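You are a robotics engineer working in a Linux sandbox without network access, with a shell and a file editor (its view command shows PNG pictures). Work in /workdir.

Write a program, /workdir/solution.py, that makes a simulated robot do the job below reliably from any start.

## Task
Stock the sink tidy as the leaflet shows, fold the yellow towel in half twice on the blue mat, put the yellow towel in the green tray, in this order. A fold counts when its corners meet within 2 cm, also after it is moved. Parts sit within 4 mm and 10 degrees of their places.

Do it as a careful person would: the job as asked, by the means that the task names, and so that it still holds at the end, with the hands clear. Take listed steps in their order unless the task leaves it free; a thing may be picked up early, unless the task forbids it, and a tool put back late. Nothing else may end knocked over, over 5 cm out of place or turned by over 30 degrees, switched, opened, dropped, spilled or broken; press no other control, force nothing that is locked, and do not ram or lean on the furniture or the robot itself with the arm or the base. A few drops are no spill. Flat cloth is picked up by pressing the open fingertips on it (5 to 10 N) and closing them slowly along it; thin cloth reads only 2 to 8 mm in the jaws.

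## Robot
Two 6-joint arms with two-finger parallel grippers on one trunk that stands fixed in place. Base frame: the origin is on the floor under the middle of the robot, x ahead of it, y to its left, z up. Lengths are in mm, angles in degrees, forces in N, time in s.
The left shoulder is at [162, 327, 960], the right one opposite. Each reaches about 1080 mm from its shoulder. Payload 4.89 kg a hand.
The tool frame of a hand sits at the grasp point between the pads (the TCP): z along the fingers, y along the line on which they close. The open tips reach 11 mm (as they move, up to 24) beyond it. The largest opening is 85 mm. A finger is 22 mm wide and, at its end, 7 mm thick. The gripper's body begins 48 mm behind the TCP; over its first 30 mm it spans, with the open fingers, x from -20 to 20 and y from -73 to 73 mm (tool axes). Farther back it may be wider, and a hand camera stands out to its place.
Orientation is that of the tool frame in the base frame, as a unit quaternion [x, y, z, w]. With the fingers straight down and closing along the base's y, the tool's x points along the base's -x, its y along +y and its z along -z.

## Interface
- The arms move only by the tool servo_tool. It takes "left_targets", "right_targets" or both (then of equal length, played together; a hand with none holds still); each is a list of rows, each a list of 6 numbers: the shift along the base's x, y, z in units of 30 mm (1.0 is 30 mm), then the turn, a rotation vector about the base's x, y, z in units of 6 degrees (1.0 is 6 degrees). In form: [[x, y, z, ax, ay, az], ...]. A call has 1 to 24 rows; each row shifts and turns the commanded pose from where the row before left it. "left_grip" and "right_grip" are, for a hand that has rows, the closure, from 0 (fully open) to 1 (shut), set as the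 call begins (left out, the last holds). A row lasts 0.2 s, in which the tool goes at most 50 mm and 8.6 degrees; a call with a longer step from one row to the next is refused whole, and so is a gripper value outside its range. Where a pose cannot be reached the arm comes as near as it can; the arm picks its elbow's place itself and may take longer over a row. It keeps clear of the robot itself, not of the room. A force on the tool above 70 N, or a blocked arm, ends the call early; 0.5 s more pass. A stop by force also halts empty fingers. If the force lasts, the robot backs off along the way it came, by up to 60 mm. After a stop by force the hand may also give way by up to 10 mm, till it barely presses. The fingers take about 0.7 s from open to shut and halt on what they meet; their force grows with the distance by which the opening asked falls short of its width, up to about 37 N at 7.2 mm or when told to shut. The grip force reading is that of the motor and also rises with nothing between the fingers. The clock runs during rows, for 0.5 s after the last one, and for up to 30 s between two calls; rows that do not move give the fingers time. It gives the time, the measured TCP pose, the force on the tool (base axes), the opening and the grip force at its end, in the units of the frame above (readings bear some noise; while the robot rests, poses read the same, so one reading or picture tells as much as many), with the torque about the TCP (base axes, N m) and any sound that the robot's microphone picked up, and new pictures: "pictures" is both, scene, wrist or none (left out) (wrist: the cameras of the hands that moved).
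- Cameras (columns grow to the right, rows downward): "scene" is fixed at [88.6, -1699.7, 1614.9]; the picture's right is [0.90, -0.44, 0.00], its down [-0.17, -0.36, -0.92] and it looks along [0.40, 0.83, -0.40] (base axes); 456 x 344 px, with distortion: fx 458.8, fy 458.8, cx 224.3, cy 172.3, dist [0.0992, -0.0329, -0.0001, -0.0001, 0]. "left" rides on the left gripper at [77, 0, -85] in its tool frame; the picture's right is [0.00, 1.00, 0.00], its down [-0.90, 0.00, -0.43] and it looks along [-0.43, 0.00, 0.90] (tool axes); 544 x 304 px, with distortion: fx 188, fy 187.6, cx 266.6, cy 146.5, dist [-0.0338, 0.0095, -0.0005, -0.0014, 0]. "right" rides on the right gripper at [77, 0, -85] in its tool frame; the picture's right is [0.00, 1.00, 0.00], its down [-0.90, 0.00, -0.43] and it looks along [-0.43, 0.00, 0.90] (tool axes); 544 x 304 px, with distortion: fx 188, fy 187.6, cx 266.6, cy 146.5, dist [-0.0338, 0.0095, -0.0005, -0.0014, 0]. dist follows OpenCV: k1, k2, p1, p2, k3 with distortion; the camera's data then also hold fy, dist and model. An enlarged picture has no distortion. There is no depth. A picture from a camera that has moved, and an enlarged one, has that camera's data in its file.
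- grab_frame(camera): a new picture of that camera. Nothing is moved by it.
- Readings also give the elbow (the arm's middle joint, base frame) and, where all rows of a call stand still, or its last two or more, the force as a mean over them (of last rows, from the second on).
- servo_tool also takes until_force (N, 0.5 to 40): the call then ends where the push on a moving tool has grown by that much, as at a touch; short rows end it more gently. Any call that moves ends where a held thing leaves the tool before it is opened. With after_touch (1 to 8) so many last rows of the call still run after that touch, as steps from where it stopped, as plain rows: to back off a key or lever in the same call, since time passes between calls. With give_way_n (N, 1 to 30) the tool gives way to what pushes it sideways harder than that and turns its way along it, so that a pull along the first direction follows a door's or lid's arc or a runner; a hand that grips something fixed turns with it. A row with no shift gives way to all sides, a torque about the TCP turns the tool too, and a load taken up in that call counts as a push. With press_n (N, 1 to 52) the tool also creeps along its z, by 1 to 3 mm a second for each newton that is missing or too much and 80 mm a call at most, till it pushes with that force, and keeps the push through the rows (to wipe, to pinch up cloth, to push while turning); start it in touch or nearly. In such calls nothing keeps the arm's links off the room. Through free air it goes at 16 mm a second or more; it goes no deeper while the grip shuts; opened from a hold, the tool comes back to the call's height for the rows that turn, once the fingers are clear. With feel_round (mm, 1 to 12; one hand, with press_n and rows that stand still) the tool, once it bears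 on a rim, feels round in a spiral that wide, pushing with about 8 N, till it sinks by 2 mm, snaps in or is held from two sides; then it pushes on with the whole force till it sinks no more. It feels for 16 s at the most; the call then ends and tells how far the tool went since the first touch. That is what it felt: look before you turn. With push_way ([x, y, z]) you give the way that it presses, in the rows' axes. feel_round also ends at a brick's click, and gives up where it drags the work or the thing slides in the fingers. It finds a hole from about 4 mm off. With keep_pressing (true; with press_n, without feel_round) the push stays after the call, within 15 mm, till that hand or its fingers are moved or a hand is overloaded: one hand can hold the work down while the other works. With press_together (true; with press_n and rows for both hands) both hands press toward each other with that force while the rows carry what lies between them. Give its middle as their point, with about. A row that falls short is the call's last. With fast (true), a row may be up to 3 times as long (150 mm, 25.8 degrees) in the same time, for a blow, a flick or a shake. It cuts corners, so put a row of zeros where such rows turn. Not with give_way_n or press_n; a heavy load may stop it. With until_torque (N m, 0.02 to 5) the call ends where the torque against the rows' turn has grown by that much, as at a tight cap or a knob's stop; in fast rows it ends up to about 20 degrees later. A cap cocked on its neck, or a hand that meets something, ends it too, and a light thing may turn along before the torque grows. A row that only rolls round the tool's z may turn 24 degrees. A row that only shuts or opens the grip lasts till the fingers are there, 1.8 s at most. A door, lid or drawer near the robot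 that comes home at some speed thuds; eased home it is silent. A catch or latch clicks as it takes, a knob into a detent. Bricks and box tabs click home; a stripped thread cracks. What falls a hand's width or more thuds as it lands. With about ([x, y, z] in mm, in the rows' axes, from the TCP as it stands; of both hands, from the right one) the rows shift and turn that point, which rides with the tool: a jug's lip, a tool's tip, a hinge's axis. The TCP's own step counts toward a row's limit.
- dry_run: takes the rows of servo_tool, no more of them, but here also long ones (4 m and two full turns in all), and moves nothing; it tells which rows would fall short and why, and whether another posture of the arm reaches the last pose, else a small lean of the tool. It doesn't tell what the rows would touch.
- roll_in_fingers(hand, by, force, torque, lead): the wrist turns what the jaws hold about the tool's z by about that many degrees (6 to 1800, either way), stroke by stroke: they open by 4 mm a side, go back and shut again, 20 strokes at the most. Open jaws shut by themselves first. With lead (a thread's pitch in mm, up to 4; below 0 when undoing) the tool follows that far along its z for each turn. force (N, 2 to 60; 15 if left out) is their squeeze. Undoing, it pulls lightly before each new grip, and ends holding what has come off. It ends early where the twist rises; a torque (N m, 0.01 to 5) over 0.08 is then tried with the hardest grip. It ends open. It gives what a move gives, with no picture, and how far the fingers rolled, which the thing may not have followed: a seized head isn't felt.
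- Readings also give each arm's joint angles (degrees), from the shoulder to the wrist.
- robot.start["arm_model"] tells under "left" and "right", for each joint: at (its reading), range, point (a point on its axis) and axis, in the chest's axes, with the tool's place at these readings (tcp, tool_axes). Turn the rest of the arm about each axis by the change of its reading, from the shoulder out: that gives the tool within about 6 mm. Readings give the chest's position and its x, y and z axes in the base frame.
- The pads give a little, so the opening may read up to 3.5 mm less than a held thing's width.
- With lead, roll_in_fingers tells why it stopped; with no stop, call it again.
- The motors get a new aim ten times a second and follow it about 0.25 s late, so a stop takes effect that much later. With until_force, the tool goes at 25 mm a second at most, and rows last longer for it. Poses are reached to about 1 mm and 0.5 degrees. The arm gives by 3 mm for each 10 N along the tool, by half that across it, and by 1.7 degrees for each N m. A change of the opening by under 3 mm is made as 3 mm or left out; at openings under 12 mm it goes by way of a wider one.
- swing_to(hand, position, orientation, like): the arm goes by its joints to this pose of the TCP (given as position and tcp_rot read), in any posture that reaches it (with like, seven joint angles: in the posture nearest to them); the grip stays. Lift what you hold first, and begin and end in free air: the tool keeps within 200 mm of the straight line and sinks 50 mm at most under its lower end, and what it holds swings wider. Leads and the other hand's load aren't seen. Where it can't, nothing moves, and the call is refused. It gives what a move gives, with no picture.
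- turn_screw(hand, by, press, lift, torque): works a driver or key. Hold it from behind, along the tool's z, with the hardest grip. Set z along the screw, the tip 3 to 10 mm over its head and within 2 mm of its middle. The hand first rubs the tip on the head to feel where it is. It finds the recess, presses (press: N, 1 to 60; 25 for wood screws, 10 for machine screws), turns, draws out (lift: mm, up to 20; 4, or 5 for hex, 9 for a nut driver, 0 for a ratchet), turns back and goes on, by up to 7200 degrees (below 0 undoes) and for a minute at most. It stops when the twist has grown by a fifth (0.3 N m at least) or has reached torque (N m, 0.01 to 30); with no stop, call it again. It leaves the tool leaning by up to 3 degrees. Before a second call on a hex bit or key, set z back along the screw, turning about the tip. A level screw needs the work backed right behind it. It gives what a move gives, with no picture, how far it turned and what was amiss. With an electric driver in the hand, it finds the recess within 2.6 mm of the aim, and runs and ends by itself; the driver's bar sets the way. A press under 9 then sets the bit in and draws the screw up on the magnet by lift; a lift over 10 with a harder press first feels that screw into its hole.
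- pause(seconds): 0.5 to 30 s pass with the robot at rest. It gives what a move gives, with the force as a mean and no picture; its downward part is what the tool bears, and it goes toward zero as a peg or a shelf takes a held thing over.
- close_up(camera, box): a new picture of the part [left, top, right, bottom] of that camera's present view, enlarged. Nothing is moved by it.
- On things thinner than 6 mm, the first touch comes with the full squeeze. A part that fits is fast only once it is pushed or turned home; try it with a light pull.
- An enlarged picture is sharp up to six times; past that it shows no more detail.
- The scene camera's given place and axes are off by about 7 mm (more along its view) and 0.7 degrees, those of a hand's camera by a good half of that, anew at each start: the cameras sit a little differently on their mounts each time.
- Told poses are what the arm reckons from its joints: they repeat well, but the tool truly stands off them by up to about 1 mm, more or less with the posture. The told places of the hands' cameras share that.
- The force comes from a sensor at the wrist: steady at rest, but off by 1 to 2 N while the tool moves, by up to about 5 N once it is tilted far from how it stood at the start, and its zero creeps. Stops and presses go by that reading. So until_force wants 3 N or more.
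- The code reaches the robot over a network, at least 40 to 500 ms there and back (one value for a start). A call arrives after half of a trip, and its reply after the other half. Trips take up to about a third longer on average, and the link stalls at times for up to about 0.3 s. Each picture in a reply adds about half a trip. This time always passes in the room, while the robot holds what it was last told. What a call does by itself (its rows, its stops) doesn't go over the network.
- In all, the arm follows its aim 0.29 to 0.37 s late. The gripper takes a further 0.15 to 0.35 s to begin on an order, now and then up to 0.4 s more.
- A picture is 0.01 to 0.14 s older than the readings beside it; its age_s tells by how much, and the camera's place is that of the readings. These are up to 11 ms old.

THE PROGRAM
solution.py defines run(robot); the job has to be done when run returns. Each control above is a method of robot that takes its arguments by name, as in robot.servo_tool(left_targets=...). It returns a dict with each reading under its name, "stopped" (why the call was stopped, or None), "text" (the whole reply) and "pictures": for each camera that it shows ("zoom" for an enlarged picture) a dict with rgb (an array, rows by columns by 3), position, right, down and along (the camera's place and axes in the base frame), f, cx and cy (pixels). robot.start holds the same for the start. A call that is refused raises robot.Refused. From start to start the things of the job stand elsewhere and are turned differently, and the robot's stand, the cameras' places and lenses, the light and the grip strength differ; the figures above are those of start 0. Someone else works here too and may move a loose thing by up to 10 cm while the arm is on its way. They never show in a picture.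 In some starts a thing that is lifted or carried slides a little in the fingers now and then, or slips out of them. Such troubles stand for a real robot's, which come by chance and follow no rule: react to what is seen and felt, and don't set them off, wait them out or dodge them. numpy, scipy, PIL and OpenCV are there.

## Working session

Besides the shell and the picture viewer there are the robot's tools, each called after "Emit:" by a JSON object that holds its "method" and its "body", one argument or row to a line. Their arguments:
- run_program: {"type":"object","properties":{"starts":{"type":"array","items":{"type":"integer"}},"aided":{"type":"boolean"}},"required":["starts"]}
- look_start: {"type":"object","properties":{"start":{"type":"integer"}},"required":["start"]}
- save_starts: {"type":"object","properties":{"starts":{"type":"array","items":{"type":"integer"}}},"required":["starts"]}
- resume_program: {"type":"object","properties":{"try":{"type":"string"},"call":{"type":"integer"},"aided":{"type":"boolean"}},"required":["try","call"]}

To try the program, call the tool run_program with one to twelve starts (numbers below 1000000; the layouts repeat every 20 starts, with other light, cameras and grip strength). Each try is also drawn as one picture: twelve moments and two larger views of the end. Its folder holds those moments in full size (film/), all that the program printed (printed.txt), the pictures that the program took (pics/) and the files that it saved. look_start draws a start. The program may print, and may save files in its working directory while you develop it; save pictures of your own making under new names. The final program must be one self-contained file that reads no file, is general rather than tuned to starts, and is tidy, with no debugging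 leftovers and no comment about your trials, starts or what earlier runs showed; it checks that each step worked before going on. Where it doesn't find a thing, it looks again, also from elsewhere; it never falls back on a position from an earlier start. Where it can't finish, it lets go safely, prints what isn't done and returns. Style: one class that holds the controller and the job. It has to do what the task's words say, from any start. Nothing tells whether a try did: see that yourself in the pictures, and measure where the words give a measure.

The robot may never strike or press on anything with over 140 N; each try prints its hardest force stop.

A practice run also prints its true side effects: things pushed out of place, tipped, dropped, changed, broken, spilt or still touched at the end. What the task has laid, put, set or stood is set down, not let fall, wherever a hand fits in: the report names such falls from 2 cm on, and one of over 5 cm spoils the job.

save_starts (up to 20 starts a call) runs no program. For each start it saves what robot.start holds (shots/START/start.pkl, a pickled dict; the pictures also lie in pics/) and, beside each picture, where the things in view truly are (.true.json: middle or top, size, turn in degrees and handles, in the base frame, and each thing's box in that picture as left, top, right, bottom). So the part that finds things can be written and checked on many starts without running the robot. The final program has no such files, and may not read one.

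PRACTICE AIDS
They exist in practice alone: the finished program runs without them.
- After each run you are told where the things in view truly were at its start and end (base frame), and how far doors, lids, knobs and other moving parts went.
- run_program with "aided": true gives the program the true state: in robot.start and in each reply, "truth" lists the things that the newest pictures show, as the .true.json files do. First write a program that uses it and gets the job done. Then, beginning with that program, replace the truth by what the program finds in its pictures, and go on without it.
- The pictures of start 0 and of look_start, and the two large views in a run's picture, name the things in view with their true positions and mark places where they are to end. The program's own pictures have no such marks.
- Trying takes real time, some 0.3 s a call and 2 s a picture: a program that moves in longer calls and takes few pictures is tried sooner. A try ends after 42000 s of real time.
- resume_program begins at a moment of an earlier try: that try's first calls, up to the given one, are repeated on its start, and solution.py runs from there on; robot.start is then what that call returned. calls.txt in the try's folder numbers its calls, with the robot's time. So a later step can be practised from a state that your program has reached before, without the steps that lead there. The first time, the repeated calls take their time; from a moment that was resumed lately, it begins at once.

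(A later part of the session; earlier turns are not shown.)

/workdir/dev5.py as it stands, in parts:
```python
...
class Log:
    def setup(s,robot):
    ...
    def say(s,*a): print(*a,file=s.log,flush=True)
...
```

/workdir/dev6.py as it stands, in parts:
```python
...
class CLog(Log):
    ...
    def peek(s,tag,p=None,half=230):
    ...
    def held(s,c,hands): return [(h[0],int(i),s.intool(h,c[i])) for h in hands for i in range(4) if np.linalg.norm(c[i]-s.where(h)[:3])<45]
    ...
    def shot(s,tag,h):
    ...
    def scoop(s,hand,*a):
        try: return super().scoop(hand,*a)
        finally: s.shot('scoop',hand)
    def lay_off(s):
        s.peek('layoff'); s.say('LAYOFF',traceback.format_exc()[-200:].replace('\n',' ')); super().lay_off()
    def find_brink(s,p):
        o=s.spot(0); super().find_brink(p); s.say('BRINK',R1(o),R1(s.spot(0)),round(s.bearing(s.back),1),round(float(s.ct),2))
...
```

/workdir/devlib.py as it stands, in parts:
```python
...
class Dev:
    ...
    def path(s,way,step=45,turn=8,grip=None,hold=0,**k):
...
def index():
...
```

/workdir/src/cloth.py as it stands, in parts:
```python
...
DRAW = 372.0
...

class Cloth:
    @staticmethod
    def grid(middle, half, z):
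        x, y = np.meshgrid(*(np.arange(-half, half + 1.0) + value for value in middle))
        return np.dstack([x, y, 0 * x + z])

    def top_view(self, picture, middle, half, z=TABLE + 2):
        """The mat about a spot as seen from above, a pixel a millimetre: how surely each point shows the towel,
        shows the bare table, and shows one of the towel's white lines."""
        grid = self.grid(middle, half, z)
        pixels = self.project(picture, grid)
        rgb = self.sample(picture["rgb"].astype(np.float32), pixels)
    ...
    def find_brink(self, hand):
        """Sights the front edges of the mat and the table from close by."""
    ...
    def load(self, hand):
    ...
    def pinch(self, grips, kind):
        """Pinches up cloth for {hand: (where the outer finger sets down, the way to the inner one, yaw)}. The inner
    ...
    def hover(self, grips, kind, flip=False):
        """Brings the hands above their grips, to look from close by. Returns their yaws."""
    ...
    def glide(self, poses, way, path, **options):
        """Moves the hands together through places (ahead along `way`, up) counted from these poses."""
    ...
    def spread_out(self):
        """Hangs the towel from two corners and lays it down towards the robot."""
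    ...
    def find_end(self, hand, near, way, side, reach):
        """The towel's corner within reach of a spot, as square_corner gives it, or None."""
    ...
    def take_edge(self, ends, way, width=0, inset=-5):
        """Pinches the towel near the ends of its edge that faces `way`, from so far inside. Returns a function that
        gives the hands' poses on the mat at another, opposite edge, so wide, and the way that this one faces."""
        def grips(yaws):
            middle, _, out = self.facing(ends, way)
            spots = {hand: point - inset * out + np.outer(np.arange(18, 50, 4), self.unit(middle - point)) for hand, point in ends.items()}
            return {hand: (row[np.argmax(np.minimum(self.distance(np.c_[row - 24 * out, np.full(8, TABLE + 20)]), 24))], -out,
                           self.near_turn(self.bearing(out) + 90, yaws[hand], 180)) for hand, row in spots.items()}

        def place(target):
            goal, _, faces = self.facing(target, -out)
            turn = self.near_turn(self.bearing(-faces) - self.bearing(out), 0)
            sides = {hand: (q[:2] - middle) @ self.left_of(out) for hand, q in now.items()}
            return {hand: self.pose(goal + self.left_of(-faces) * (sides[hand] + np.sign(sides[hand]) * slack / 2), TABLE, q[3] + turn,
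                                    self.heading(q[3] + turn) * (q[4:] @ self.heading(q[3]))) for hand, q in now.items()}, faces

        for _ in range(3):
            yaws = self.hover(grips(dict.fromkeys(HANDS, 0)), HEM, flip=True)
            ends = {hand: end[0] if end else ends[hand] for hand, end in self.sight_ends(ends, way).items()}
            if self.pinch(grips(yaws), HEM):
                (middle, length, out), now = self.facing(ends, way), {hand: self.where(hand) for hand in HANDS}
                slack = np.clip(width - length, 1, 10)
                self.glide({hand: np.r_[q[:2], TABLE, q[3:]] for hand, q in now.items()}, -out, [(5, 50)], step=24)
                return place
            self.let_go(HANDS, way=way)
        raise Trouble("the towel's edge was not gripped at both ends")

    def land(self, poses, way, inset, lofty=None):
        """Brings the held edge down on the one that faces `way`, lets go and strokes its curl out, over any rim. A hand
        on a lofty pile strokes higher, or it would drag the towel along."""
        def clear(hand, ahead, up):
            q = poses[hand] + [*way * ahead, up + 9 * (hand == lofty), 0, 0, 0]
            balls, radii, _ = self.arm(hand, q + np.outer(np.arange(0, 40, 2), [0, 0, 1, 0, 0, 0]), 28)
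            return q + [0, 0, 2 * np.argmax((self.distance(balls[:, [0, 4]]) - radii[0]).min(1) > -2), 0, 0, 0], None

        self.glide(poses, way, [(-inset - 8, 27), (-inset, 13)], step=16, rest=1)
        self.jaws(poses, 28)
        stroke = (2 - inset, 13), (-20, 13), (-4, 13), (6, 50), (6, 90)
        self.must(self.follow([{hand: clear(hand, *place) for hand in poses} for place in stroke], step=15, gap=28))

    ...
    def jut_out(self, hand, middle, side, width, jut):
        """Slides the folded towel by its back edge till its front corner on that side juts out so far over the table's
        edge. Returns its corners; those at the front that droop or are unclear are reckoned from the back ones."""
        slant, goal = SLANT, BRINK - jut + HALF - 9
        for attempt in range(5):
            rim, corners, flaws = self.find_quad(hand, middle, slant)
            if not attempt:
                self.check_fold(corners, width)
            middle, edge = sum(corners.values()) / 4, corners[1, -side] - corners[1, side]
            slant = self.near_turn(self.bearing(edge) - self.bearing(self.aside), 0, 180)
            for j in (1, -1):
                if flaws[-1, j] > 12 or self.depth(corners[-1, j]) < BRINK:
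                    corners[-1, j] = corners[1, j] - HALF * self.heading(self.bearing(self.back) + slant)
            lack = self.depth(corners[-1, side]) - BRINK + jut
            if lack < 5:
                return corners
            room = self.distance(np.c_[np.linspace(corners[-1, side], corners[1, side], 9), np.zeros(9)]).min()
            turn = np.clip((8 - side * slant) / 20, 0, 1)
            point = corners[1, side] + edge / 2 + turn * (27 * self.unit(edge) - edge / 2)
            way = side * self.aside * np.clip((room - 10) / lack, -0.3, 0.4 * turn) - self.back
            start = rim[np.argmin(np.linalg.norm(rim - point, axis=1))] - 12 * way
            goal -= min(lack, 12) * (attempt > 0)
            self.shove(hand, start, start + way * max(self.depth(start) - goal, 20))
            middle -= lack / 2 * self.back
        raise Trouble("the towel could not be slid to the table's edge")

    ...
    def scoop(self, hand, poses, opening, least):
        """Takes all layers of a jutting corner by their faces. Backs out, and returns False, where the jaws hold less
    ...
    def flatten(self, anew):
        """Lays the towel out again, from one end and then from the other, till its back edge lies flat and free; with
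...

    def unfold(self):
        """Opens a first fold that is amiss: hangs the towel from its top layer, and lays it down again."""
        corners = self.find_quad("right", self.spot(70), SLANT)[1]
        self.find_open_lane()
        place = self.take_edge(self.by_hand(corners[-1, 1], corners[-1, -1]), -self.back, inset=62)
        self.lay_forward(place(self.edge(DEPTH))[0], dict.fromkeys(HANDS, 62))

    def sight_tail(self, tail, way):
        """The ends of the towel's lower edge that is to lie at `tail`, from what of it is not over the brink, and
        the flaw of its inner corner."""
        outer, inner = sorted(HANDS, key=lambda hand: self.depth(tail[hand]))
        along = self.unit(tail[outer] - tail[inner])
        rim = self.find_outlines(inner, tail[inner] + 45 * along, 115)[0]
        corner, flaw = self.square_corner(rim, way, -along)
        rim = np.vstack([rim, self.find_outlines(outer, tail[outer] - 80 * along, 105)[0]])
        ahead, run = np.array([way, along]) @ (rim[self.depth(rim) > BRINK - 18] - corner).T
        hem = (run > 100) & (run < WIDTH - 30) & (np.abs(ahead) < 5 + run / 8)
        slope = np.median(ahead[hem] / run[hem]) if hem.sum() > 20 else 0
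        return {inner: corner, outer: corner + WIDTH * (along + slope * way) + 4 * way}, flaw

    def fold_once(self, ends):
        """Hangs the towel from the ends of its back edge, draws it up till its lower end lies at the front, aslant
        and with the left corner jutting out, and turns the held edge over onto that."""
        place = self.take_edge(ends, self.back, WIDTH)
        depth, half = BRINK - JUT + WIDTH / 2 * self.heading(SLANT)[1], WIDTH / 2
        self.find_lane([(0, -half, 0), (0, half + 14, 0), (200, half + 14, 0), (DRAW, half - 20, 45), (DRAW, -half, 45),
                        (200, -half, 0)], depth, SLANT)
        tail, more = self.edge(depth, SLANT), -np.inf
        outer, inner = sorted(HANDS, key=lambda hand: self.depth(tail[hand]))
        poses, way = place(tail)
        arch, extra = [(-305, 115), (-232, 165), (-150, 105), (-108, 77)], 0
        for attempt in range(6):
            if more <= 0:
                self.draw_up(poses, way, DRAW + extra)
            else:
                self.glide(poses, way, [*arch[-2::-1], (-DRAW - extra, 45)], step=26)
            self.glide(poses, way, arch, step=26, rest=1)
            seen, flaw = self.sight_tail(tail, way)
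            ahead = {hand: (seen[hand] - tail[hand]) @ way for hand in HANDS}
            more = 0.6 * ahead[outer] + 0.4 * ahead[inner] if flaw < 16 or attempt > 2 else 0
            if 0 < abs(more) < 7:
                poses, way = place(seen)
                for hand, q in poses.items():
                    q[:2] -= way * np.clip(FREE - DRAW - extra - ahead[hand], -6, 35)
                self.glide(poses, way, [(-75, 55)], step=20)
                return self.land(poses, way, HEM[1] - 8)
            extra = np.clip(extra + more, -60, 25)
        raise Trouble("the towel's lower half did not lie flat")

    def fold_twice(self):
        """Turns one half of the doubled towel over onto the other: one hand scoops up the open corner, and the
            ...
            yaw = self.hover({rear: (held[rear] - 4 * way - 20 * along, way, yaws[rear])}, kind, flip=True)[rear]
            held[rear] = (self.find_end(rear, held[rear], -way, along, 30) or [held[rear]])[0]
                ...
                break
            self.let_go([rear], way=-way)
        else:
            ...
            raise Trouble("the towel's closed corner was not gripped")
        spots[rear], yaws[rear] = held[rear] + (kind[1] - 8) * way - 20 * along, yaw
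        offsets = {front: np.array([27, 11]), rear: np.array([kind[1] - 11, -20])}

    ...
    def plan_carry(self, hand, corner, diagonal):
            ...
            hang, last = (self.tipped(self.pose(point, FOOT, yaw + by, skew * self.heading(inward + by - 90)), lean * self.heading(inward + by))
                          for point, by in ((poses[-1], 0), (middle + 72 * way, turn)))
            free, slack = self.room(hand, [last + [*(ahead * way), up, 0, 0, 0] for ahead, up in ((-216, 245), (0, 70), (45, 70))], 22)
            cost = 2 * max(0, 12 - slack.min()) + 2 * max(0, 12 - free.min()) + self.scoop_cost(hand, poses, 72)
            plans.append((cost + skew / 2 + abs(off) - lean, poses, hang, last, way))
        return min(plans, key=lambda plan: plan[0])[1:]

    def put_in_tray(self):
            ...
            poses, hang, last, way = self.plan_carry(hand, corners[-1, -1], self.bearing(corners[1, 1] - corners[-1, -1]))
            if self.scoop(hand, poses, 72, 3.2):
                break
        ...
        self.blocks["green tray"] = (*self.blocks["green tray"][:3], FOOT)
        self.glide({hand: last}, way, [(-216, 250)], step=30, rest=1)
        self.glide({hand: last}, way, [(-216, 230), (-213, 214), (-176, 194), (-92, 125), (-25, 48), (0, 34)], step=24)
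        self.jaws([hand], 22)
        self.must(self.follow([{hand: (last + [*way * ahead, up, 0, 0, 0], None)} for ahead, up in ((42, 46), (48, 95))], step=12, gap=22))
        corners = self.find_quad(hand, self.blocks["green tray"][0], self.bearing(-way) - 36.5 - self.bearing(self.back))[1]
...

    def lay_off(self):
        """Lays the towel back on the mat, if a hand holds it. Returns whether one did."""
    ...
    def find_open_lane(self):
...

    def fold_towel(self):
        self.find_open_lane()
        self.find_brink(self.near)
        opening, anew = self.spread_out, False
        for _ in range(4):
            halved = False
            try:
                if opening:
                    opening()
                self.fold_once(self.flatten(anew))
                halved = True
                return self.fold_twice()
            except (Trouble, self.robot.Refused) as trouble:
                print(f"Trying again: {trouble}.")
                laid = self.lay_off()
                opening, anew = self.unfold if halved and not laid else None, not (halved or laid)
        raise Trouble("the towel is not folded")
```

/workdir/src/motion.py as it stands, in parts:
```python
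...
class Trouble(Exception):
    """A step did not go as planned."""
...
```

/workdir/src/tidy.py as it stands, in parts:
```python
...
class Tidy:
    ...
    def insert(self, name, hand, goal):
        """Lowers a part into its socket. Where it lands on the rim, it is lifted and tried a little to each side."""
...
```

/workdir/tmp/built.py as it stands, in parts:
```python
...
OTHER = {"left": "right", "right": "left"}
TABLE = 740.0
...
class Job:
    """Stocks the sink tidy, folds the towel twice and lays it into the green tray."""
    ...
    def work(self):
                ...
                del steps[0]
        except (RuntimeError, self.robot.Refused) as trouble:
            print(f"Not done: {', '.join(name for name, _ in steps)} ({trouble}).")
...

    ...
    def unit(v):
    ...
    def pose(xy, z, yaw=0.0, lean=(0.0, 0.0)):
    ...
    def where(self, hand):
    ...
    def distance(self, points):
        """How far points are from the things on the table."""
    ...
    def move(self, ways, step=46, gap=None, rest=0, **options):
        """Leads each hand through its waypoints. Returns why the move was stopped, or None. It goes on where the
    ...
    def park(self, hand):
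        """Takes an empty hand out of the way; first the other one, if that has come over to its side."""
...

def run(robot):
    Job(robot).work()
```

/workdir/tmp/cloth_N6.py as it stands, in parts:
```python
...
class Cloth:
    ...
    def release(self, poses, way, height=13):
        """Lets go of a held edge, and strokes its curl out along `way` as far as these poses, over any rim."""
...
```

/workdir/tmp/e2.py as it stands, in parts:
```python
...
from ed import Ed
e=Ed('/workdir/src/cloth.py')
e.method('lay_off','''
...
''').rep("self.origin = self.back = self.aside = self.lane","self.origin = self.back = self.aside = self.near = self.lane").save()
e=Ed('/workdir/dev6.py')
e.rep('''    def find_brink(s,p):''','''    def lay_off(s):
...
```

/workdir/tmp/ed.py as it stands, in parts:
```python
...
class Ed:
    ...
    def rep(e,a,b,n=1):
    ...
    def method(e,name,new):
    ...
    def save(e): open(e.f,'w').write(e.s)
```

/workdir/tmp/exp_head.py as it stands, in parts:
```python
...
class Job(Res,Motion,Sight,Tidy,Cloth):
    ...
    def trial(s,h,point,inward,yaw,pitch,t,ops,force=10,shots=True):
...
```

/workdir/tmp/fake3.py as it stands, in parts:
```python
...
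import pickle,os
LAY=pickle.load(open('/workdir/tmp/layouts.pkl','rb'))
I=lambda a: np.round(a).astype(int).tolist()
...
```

```bash
cd /workdir; cp src/cloth.py tmp/cloth_N7.py; cat tmp/ed.py; python3 - <<'E'
import sys; sys.path.insert(0,'/workdir/tmp')
from ed import *
e=Ed('/workdir/src/cloth.py')
e.rep("""A hand
        on a lofty pile strokes higher, or it would drag the towel along.""","""A hand
        on a lofty pile passes over it without touching, or it would drag the towel along.""")
e.rep("up + 9 * (hand == lofty)","up + 20 * (hand == lofty)")
e.rep("(27 * self.unit(edge) - edge / 2)","((27 + 14 * attempt) * self.unit(edge) - edge / 2)")
e.rep("""[(0, -half, 0), (0, half + 14, 0), (200, half + 14, 0), (DRAW, half - 20, 45), (DRAW, -half, 45),
                        (200, -half, 0)]""","""[(0, 3 - half, 0), (0, half + 20, 0), (200, half + 20, 0), (DRAW, half - 20, 45), (DRAW, -half, 45),
                        (200, 3 - half, 0)]""")
e.rep("""        for _ in range(3):
            yaw = self.hover({rear: (held[rear] - 4 * way - 20 * along, way, yaws[rear])}, kind, flip=True)[rear]
            held[rear] = (self.find_end(rear, held[rear], -way, along, 30) or [held[rear]])[0]
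            if self.pinch({rear: (held[rear] - 4 * way - 20 * along, way, yaw)}, kind):
""","""        inside = np.clip(15 - self.distance(np.r_[held[rear] - 20 * along, TABLE]), -4, 4)
        for _ in range(3):
            yaw = self.hover({rear: (held[rear] + inside * way - 20 * along, way, yaws[rear])}, kind, flip=True)[rear]
            held[rear] = (self.find_end(rear, held[rear], -way, along, 30) or [held[rear]])[0]
            if self.pinch({rear: (held[rear] + inside * way - 20 * along, way, yaw)}, kind):
""")
e.rep("held[rear] + (kind[1] - 8) * way - 20 * along, yaw","held[rear] + (kind[1] - 4 + inside) * way - 20 * along, yaw")
e.rep("{front: np.array([27, 11]), rear: np.array([kind[1] - 11, -20])}","{front: np.array([25, 11]), rear: np.array([kind[1] - 8 + inside, -20])}")
e.rep("(middle + 72 * way, turn)","(middle + (72 + self.trail) * way, turn)")
e.rep("for ahead, up in ((-216, 245), (0, 70), (45, 70))]","for ahead, up in ((-228, 245), (0, 70), (45, 70))]")
e.rep("cost + skew / 2 + abs(off) - lean","cost - skew / 2 + abs(off) - lean")
e.rep("self.scoop(hand, poses, 72, 3.2)","self.scoop(hand, poses, 72, 3.4)")
e.rep("""        self.glide({hand: last}, way, [(-216, 250)], step=30, rest=1)
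        self.glide({hand: last}, way, [(-216, 230), (-213, 214), (-176, 194), (-92, 125), (-25, 48), (0, 34)], step=24)
""","""        t = self.trail
        self.glide({hand: last}, way, [(-216 - t, 250)], step=30, rest=1)
        self.glide({hand: last}, way, [(-216 - t, 230), (-213 - t, 214), (-176 - t, 194), (-92 - t, 125), (-25 - t, 48), (-t, 36), (0, 34)], step=24)
""")
e.rep("class Cloth:\n","class Cloth:\n    trail = 12\n\n")
e.save()
E
python3 tmp/fake3.py $(seq 0 19) 2>&1 | cut -c1-260
```

```text
import re
class Ed:
    def __init__(e,f): e.f=f; e.s=open(f).read()
    def rep(e,a,b,n=1):
        assert e.s.count(a)==n,(e.s.count(a),a); e.s=e.s.replace(a,b); return e
    def method(e,name,new):
        m=re.search(r'    def '+name+r'\(.*?(?=\n    (?:def |@static)|\Z)',e.s,re.S); e.s=e.s[:m.start()]+new.strip('\n')+'\n'+e.s[m.end():]; return e
    def save(e): open(e.f,'w').write(e.s)
0 lane [[760, -126], [760, -171]] free -3 t 194 [50, 64, 67] ([790, -529, 744, -46, 53, 22], 'way', -122, 'lean', 58, 'scoop', 12, 'low', 21)
1 lane [[760, -113], [760, -161]] free 19 t 194 [50, 74, 70] ([754, -524, 744, -53, 56, 15], 'way', -128, 'lean', 58, 'scoop', 12, 'low', 21)
2 lane [[760, -89], [760, -140]] free 17 t 193 [26, 26, 27] ([726, -462, 744, -74, 57, -6], 'way', -150, 'lean', 58, 'scoop', 12, 'low', 21)
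3 lane [[673, -90], [715, -90]] free 18 t 195 [51, 93, 98] ([1089, -31, 744, 51, 9, 31], 'way', -36, 'lean', 32, 'scoop', 12, 'low', 64)
4 lane [[760, -179], [760, -221]] free 52 t 194 [52, 69, 67] ([786, -572, 744, -68, 58, 0], 'way', -144, 'lean', 58, 'scoop', 12, 'low', 21)
5 lane [[760, -210], [760, -246]] free -1 t 195 [16, 16, 21] ([737, -554, 744, -92, 53, -23], 'way', -168, 'lean', 58, 'scoop', 12, 'low', 21)
6 lane [[673, -90], [703, -90]] free 8 t 193 [17, 17, 25] ([1002, -122, 744, 13, 13, 50], 'way', -65, 'lean', 51, 'scoop', 12, 'low', 31)
7 lane [[760, -116], [760, -164]] free 14 t 195 [51, 82, 83] ([877, -505, 744, -47, 54, 21], 'way', -123, 'lean', 58, 'scoop', 12, 'low', 21)
8 lane [[760, -134], [760, -173]] free 82 t 195 [50, 137, 140] ([758, -625, 744, -45, 53, 23], 'way', -121, 'lean', 58, 'scoop', 12, 'low', 21)
9 lane [[760, -76], [760, -115]] free 87 t 194 [64, 134, 136] ([748, -537, 744, -66, 58, 2], 'way', -142, 'lean', 58, 'scoop', 12, 'low', 21)
10 lane [[760, -172], [760, -208]] free 76 t 195 [50, 116, 119] ([696, -625, 744, -73, 58, -5], 'way', -148, 'lean', 58, 'scoop', 12, 'low', 21)
11 lane [[760, -120], [760, -150]] free -11 t 194 [-1, -1, 16] ([714, -447, 744, -83, 56, -15], 'way', -158, 'lean', 58, 'scoop', 12, 'low', 21)
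12 lane [[760, -82], [760, -121]] free 1 t 194 [28, 28, 26] ([824, -428, 744, -84, 56, -16], 'way', -160, 'lean', 58, 'scoop', 12, 'low', 21)
13 lane [[760, -102], [760, -138]] free -4 t 194 [9, 9, 21] ([720, -443, 744, -89, 54, -20], 'way', -164, 'lean', 58, 'scoop', 12, 'low', 21)
14 lane [[760, -77], [760, -116]] free 35 t 194 [69, 69, 67] ([796, -461, 744, -63, 58, 5], 'way', -138, 'lean', 58, 'scoop', 12, 'low', 21)
15 lane [[760, 11], [760, -40]] free -20 t 199 [1, 1, 21] ([800, -322, 744, 88, 53, -23], 'way', -168, 'lean', 58, 'scoop', 12, 'low', 21)
     fold_twice/land/follow {'l': [645, -204, 850, 10, 0, 0], 'r': [809, -161, 830, 10, -11, -4]} [[68, 57], [-1, 46]] 21 [('r', 'green tray', 4)]
16 lane [[760, -228], [760, -264]] free 12 t 195 [34, 34, 35] ([750, -583, 744, -65, 58, 3], 'way', -140, 'lean', 58, 'scoop', 12, 'low', 21)
17 lane [[760, -85], [760, -118]] free 14 t 193 [49, 49, 46] ([809, -441, 744, -63, 58, 5], 'way', -138, 'lean', 58, 'scoop', 12, 'low', 21)
18 lane [[667, -90], [706, -90]] free 43 t 194 [49, 64, 60] ([1047, -80, 744, 1, 20, 54], 'way', -74, 'lean', 58, 'scoop', 12, 'low', 21)
19 lane [[760, -77], [760, -116]] free 31 t 194 [72, 72, 70] ([785, -464, 744, -61, 57, 7], 'way', -136, 'lean', 58, 'scoop', 12, 'low', 21)
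```

```bash
cd /workdir; python3 - <<'E'
import sys; sys.path.insert(0,'/workdir/tmp')
from ed import *
e=Ed('/workdir/src/cloth.py')
e.rep("(-25 - t, 48), (-t, 36), (0, 34)]","(-25 - t, 48), (-t, 38), (0, 37)]").rep("((42, 46), (48, 95))","((42, 52), (48, 95))")
s=e.s; i=s.index("    def unfold(self):"); j=s.index("    def sight_tail("); e.s=s[:i]+s[j:]
e.method('fold_towel','''
    def fold_towel(self):
        self.find_open_lane()
        self.find_brink(self.near)
        for attempt in range(4):
            try:
                if not attempt:
                    self.spread_out()
                self.fold_once(self.flatten(attempt and not laid))
                break
            except (Trouble, self.robot.Refused) as trouble:
                print(f"Trying again: {trouble}.")
                laid = self.lay_off()
        else:
            raise Trouble("the towel is not folded")
        self.fold_twice()
''')
e.save()
d=Ed('/workdir/dev6.py')
d.rep("super().lay_off()\n","return super().lay_off()\n")
d.rep("""        try: return super().scoop(hand,*a)
        finally: s.shot('scoop',hand)
""","""        r=super().scoop(hand,*a)
        if r: s.shot('scoop',hand)
        return r
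    def back_out(s,hand,*a):
        s.shot('miss',hand); return super().back_out(hand,*a)
""")
d.save()
E
cat > tmp/mk.py <<'E'
"""solution.py = the built program + (when aided) logging and the trial's variants from tmp/trial.py"""
import subprocess,re
subprocess.run(['python3','/workdir/build.py','/workdir/tmp/built.py'],check=True)
s=open('/workdir/tmp/built.py').read().split('\n\ndef run(robot)')[0]
for f in ('dev5.py','dev6.py','tmp/trial.py'):
    t=open('/workdir/'+f).read(); t=re.sub(r'^(from (tidy|cloth|dev\w+) import|import sys; sys.path).*\n','',t,flags=re.M); s+='\nimport sys\n'+t.replace('Trouble','RuntimeError')
open('/workdir/solution.py','w').write(s); compile(s,'s','exec')
E
cat > tmp/trial.py <<'E'
class Dev(CLog,Job):
    def __init__(s,robot):
        Job.__init__(s,robot); s.setup(robot); s.v=int(robot.start['left_position'][0]*10)%2; s.trail=(12,24)[s.v]; s.say('VARIANT',s.v); s.patted=False
    def stock_tidy(s):
        try: super().stock_tidy()
        except Exception as e:
            s.say('FAIL',repr(e)[:80],traceback.format_exc()[-900:]); print('FAIL',repr(e)[:90]); s.park('left')
    def fold_towel(s):
        try: super().fold_towel()
        except Exception as e: s.say('FAIL',repr(e)[:80],traceback.format_exc()[-900:]); raise
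    def land(s,poses,way,inset,lofty=None):
        super().land(poses,way,inset,lofty)
        if lofty:
            c=s.peek('landed',s.where(lofty)[:3]-[0,0,100],130)
            if c is not None and c[0,2]>741+13:
                s.park(OTHER[lofty]); p=c[0,:2]+9*s.unit(s.back-way); q=s.pose(p,TABLE,s.where(lofty)[3])
                s.move({lofty:[q+[0,0,60,0,0,0]]},gap=0,rest=4); s.move({lofty:[q+[0,0,3,0,0,0]]},step=14,rest=4); s.move({lofty:[q+[0,0,100,0,0,0]]},step=20)
                s.peek('patted',s.where(lofty)[:3]-[0,0,100],130)
def run(robot):
    (Dev if 'truth' in robot.start else Job)(robot).work()
E
python3 tmp/mk.py; python3 tmp/fake3.py 0 3 15:1 | cut -c1-200; grep -n "def \|^[A-Z]" tmp/built.py | awk '{print $3}' | sort | uniq -d; python3 -c "
import pickle,glob
f=glob.glob('/workdir/shots/*/start.pkl')[0]; print(pickle.load(open(f,'rb')).keys())"; grep -n "truth" runs/070_start420/solution.py | head -2; python3 - <<'E'
import ast,builtins
s=open('/workdir/solution.py').read(); t=ast.parse(s)
names={n.id for n in ast.walk(t) if isinstance(n,ast.Name) and isinstance(n.ctx,ast.Load)}
defs={n.id for n in ast.walk(t) if isinstance(n,ast.Name) and not isinstance(n.ctx,ast.Load)}|{n.arg for n in ast.walk(t) if isinstance(n,ast.arg)}|{n.name for n in ast.walk(t) if isinstance(n,(ast.FunctionDef,ast.ClassDef,ast.ExceptHandler))}|{(a.asname or a.name) for n in ast.walk(t) if isinstance(n,(ast.Import,ast.ImportFrom)) for a in n.names}
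print('undefined',names-defs-set(dir(builtins)))
import collections
top=[x.id for n in t.body if isinstance(n,ast.Assign) for tg in n.targets for x in ast.walk(tg) if isinstance(x,ast.Name)]
print('dups',[k for k,v in collections.Counter(top).items() if v>1])
J=[n for n in t.body if isinstance(n,ast.ClassDef) and n.name=='Job'][0]
print('dup methods',[k for k,v in collections.Counter(n.name for n in J.body if isinstance(n,ast.FunctionDef)).items() if v>1])
E
```

```text
0 lane [[760, -126], [760, -171]] free -3 t 194 [50, 64, 67] ([790, -529, 744, -46, 53, 22], 'way', -122, 'lean', 58, 'scoop', 12, 'low', 21)
3 lane [[673, -90], [715, -90]] free 18 t 195 [51, 93, 98] ([1089, -31, 744, 51, 9, 31], 'way', -36, 'lean', 32, 'scoop', 12, 'low', 64)
15:1 lane [[760, 11], [760, -7], [760, -40]] free -20 t 277 [1, 1, 21] ([800, -322, 744, 88, 53, -23], 'way', -168, 'lean', 58, 'scoop', 12, 'low', 21)
     fold_twice/land/follow {'l': [645, -204, 850, 10, 0, 0], 'r': [809, -161, 830, 10, -11, -4]} [[68, 57], [-1, 46]] 21 [('r', 'green tray', 4)]
=
put(points,
{
{"left":
dict_keys(['stopped', 'text', 't', 'left_position', 'left_tcp_rot', 'left_ft_force', 'left_wrist_torque', 'left_finger_gap', 'left_grasp_force', 'left_joint angles', 'left_elbow', 'right_position', 'right_tcp_rot', 'right_ft_force', 'right_wrist_torque', 'right_finger_gap', 'right_grasp_force', 'right_joint angles', 'right_elbow', 'chest position', 'chest axes', 'pictures', 'arm_model'])
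undefined {'Sight'}
dups []
dup methods []
```

```bash
cd /workdir; sed -i "s/t.replace('Trouble','RuntimeError')/t.replace('Trouble','RuntimeError').replace('Sight.look','Job.look')/" tmp/mk.py; python3 tmp/mk.py; python3 -c "import solution"
```

```text
(no output)
```

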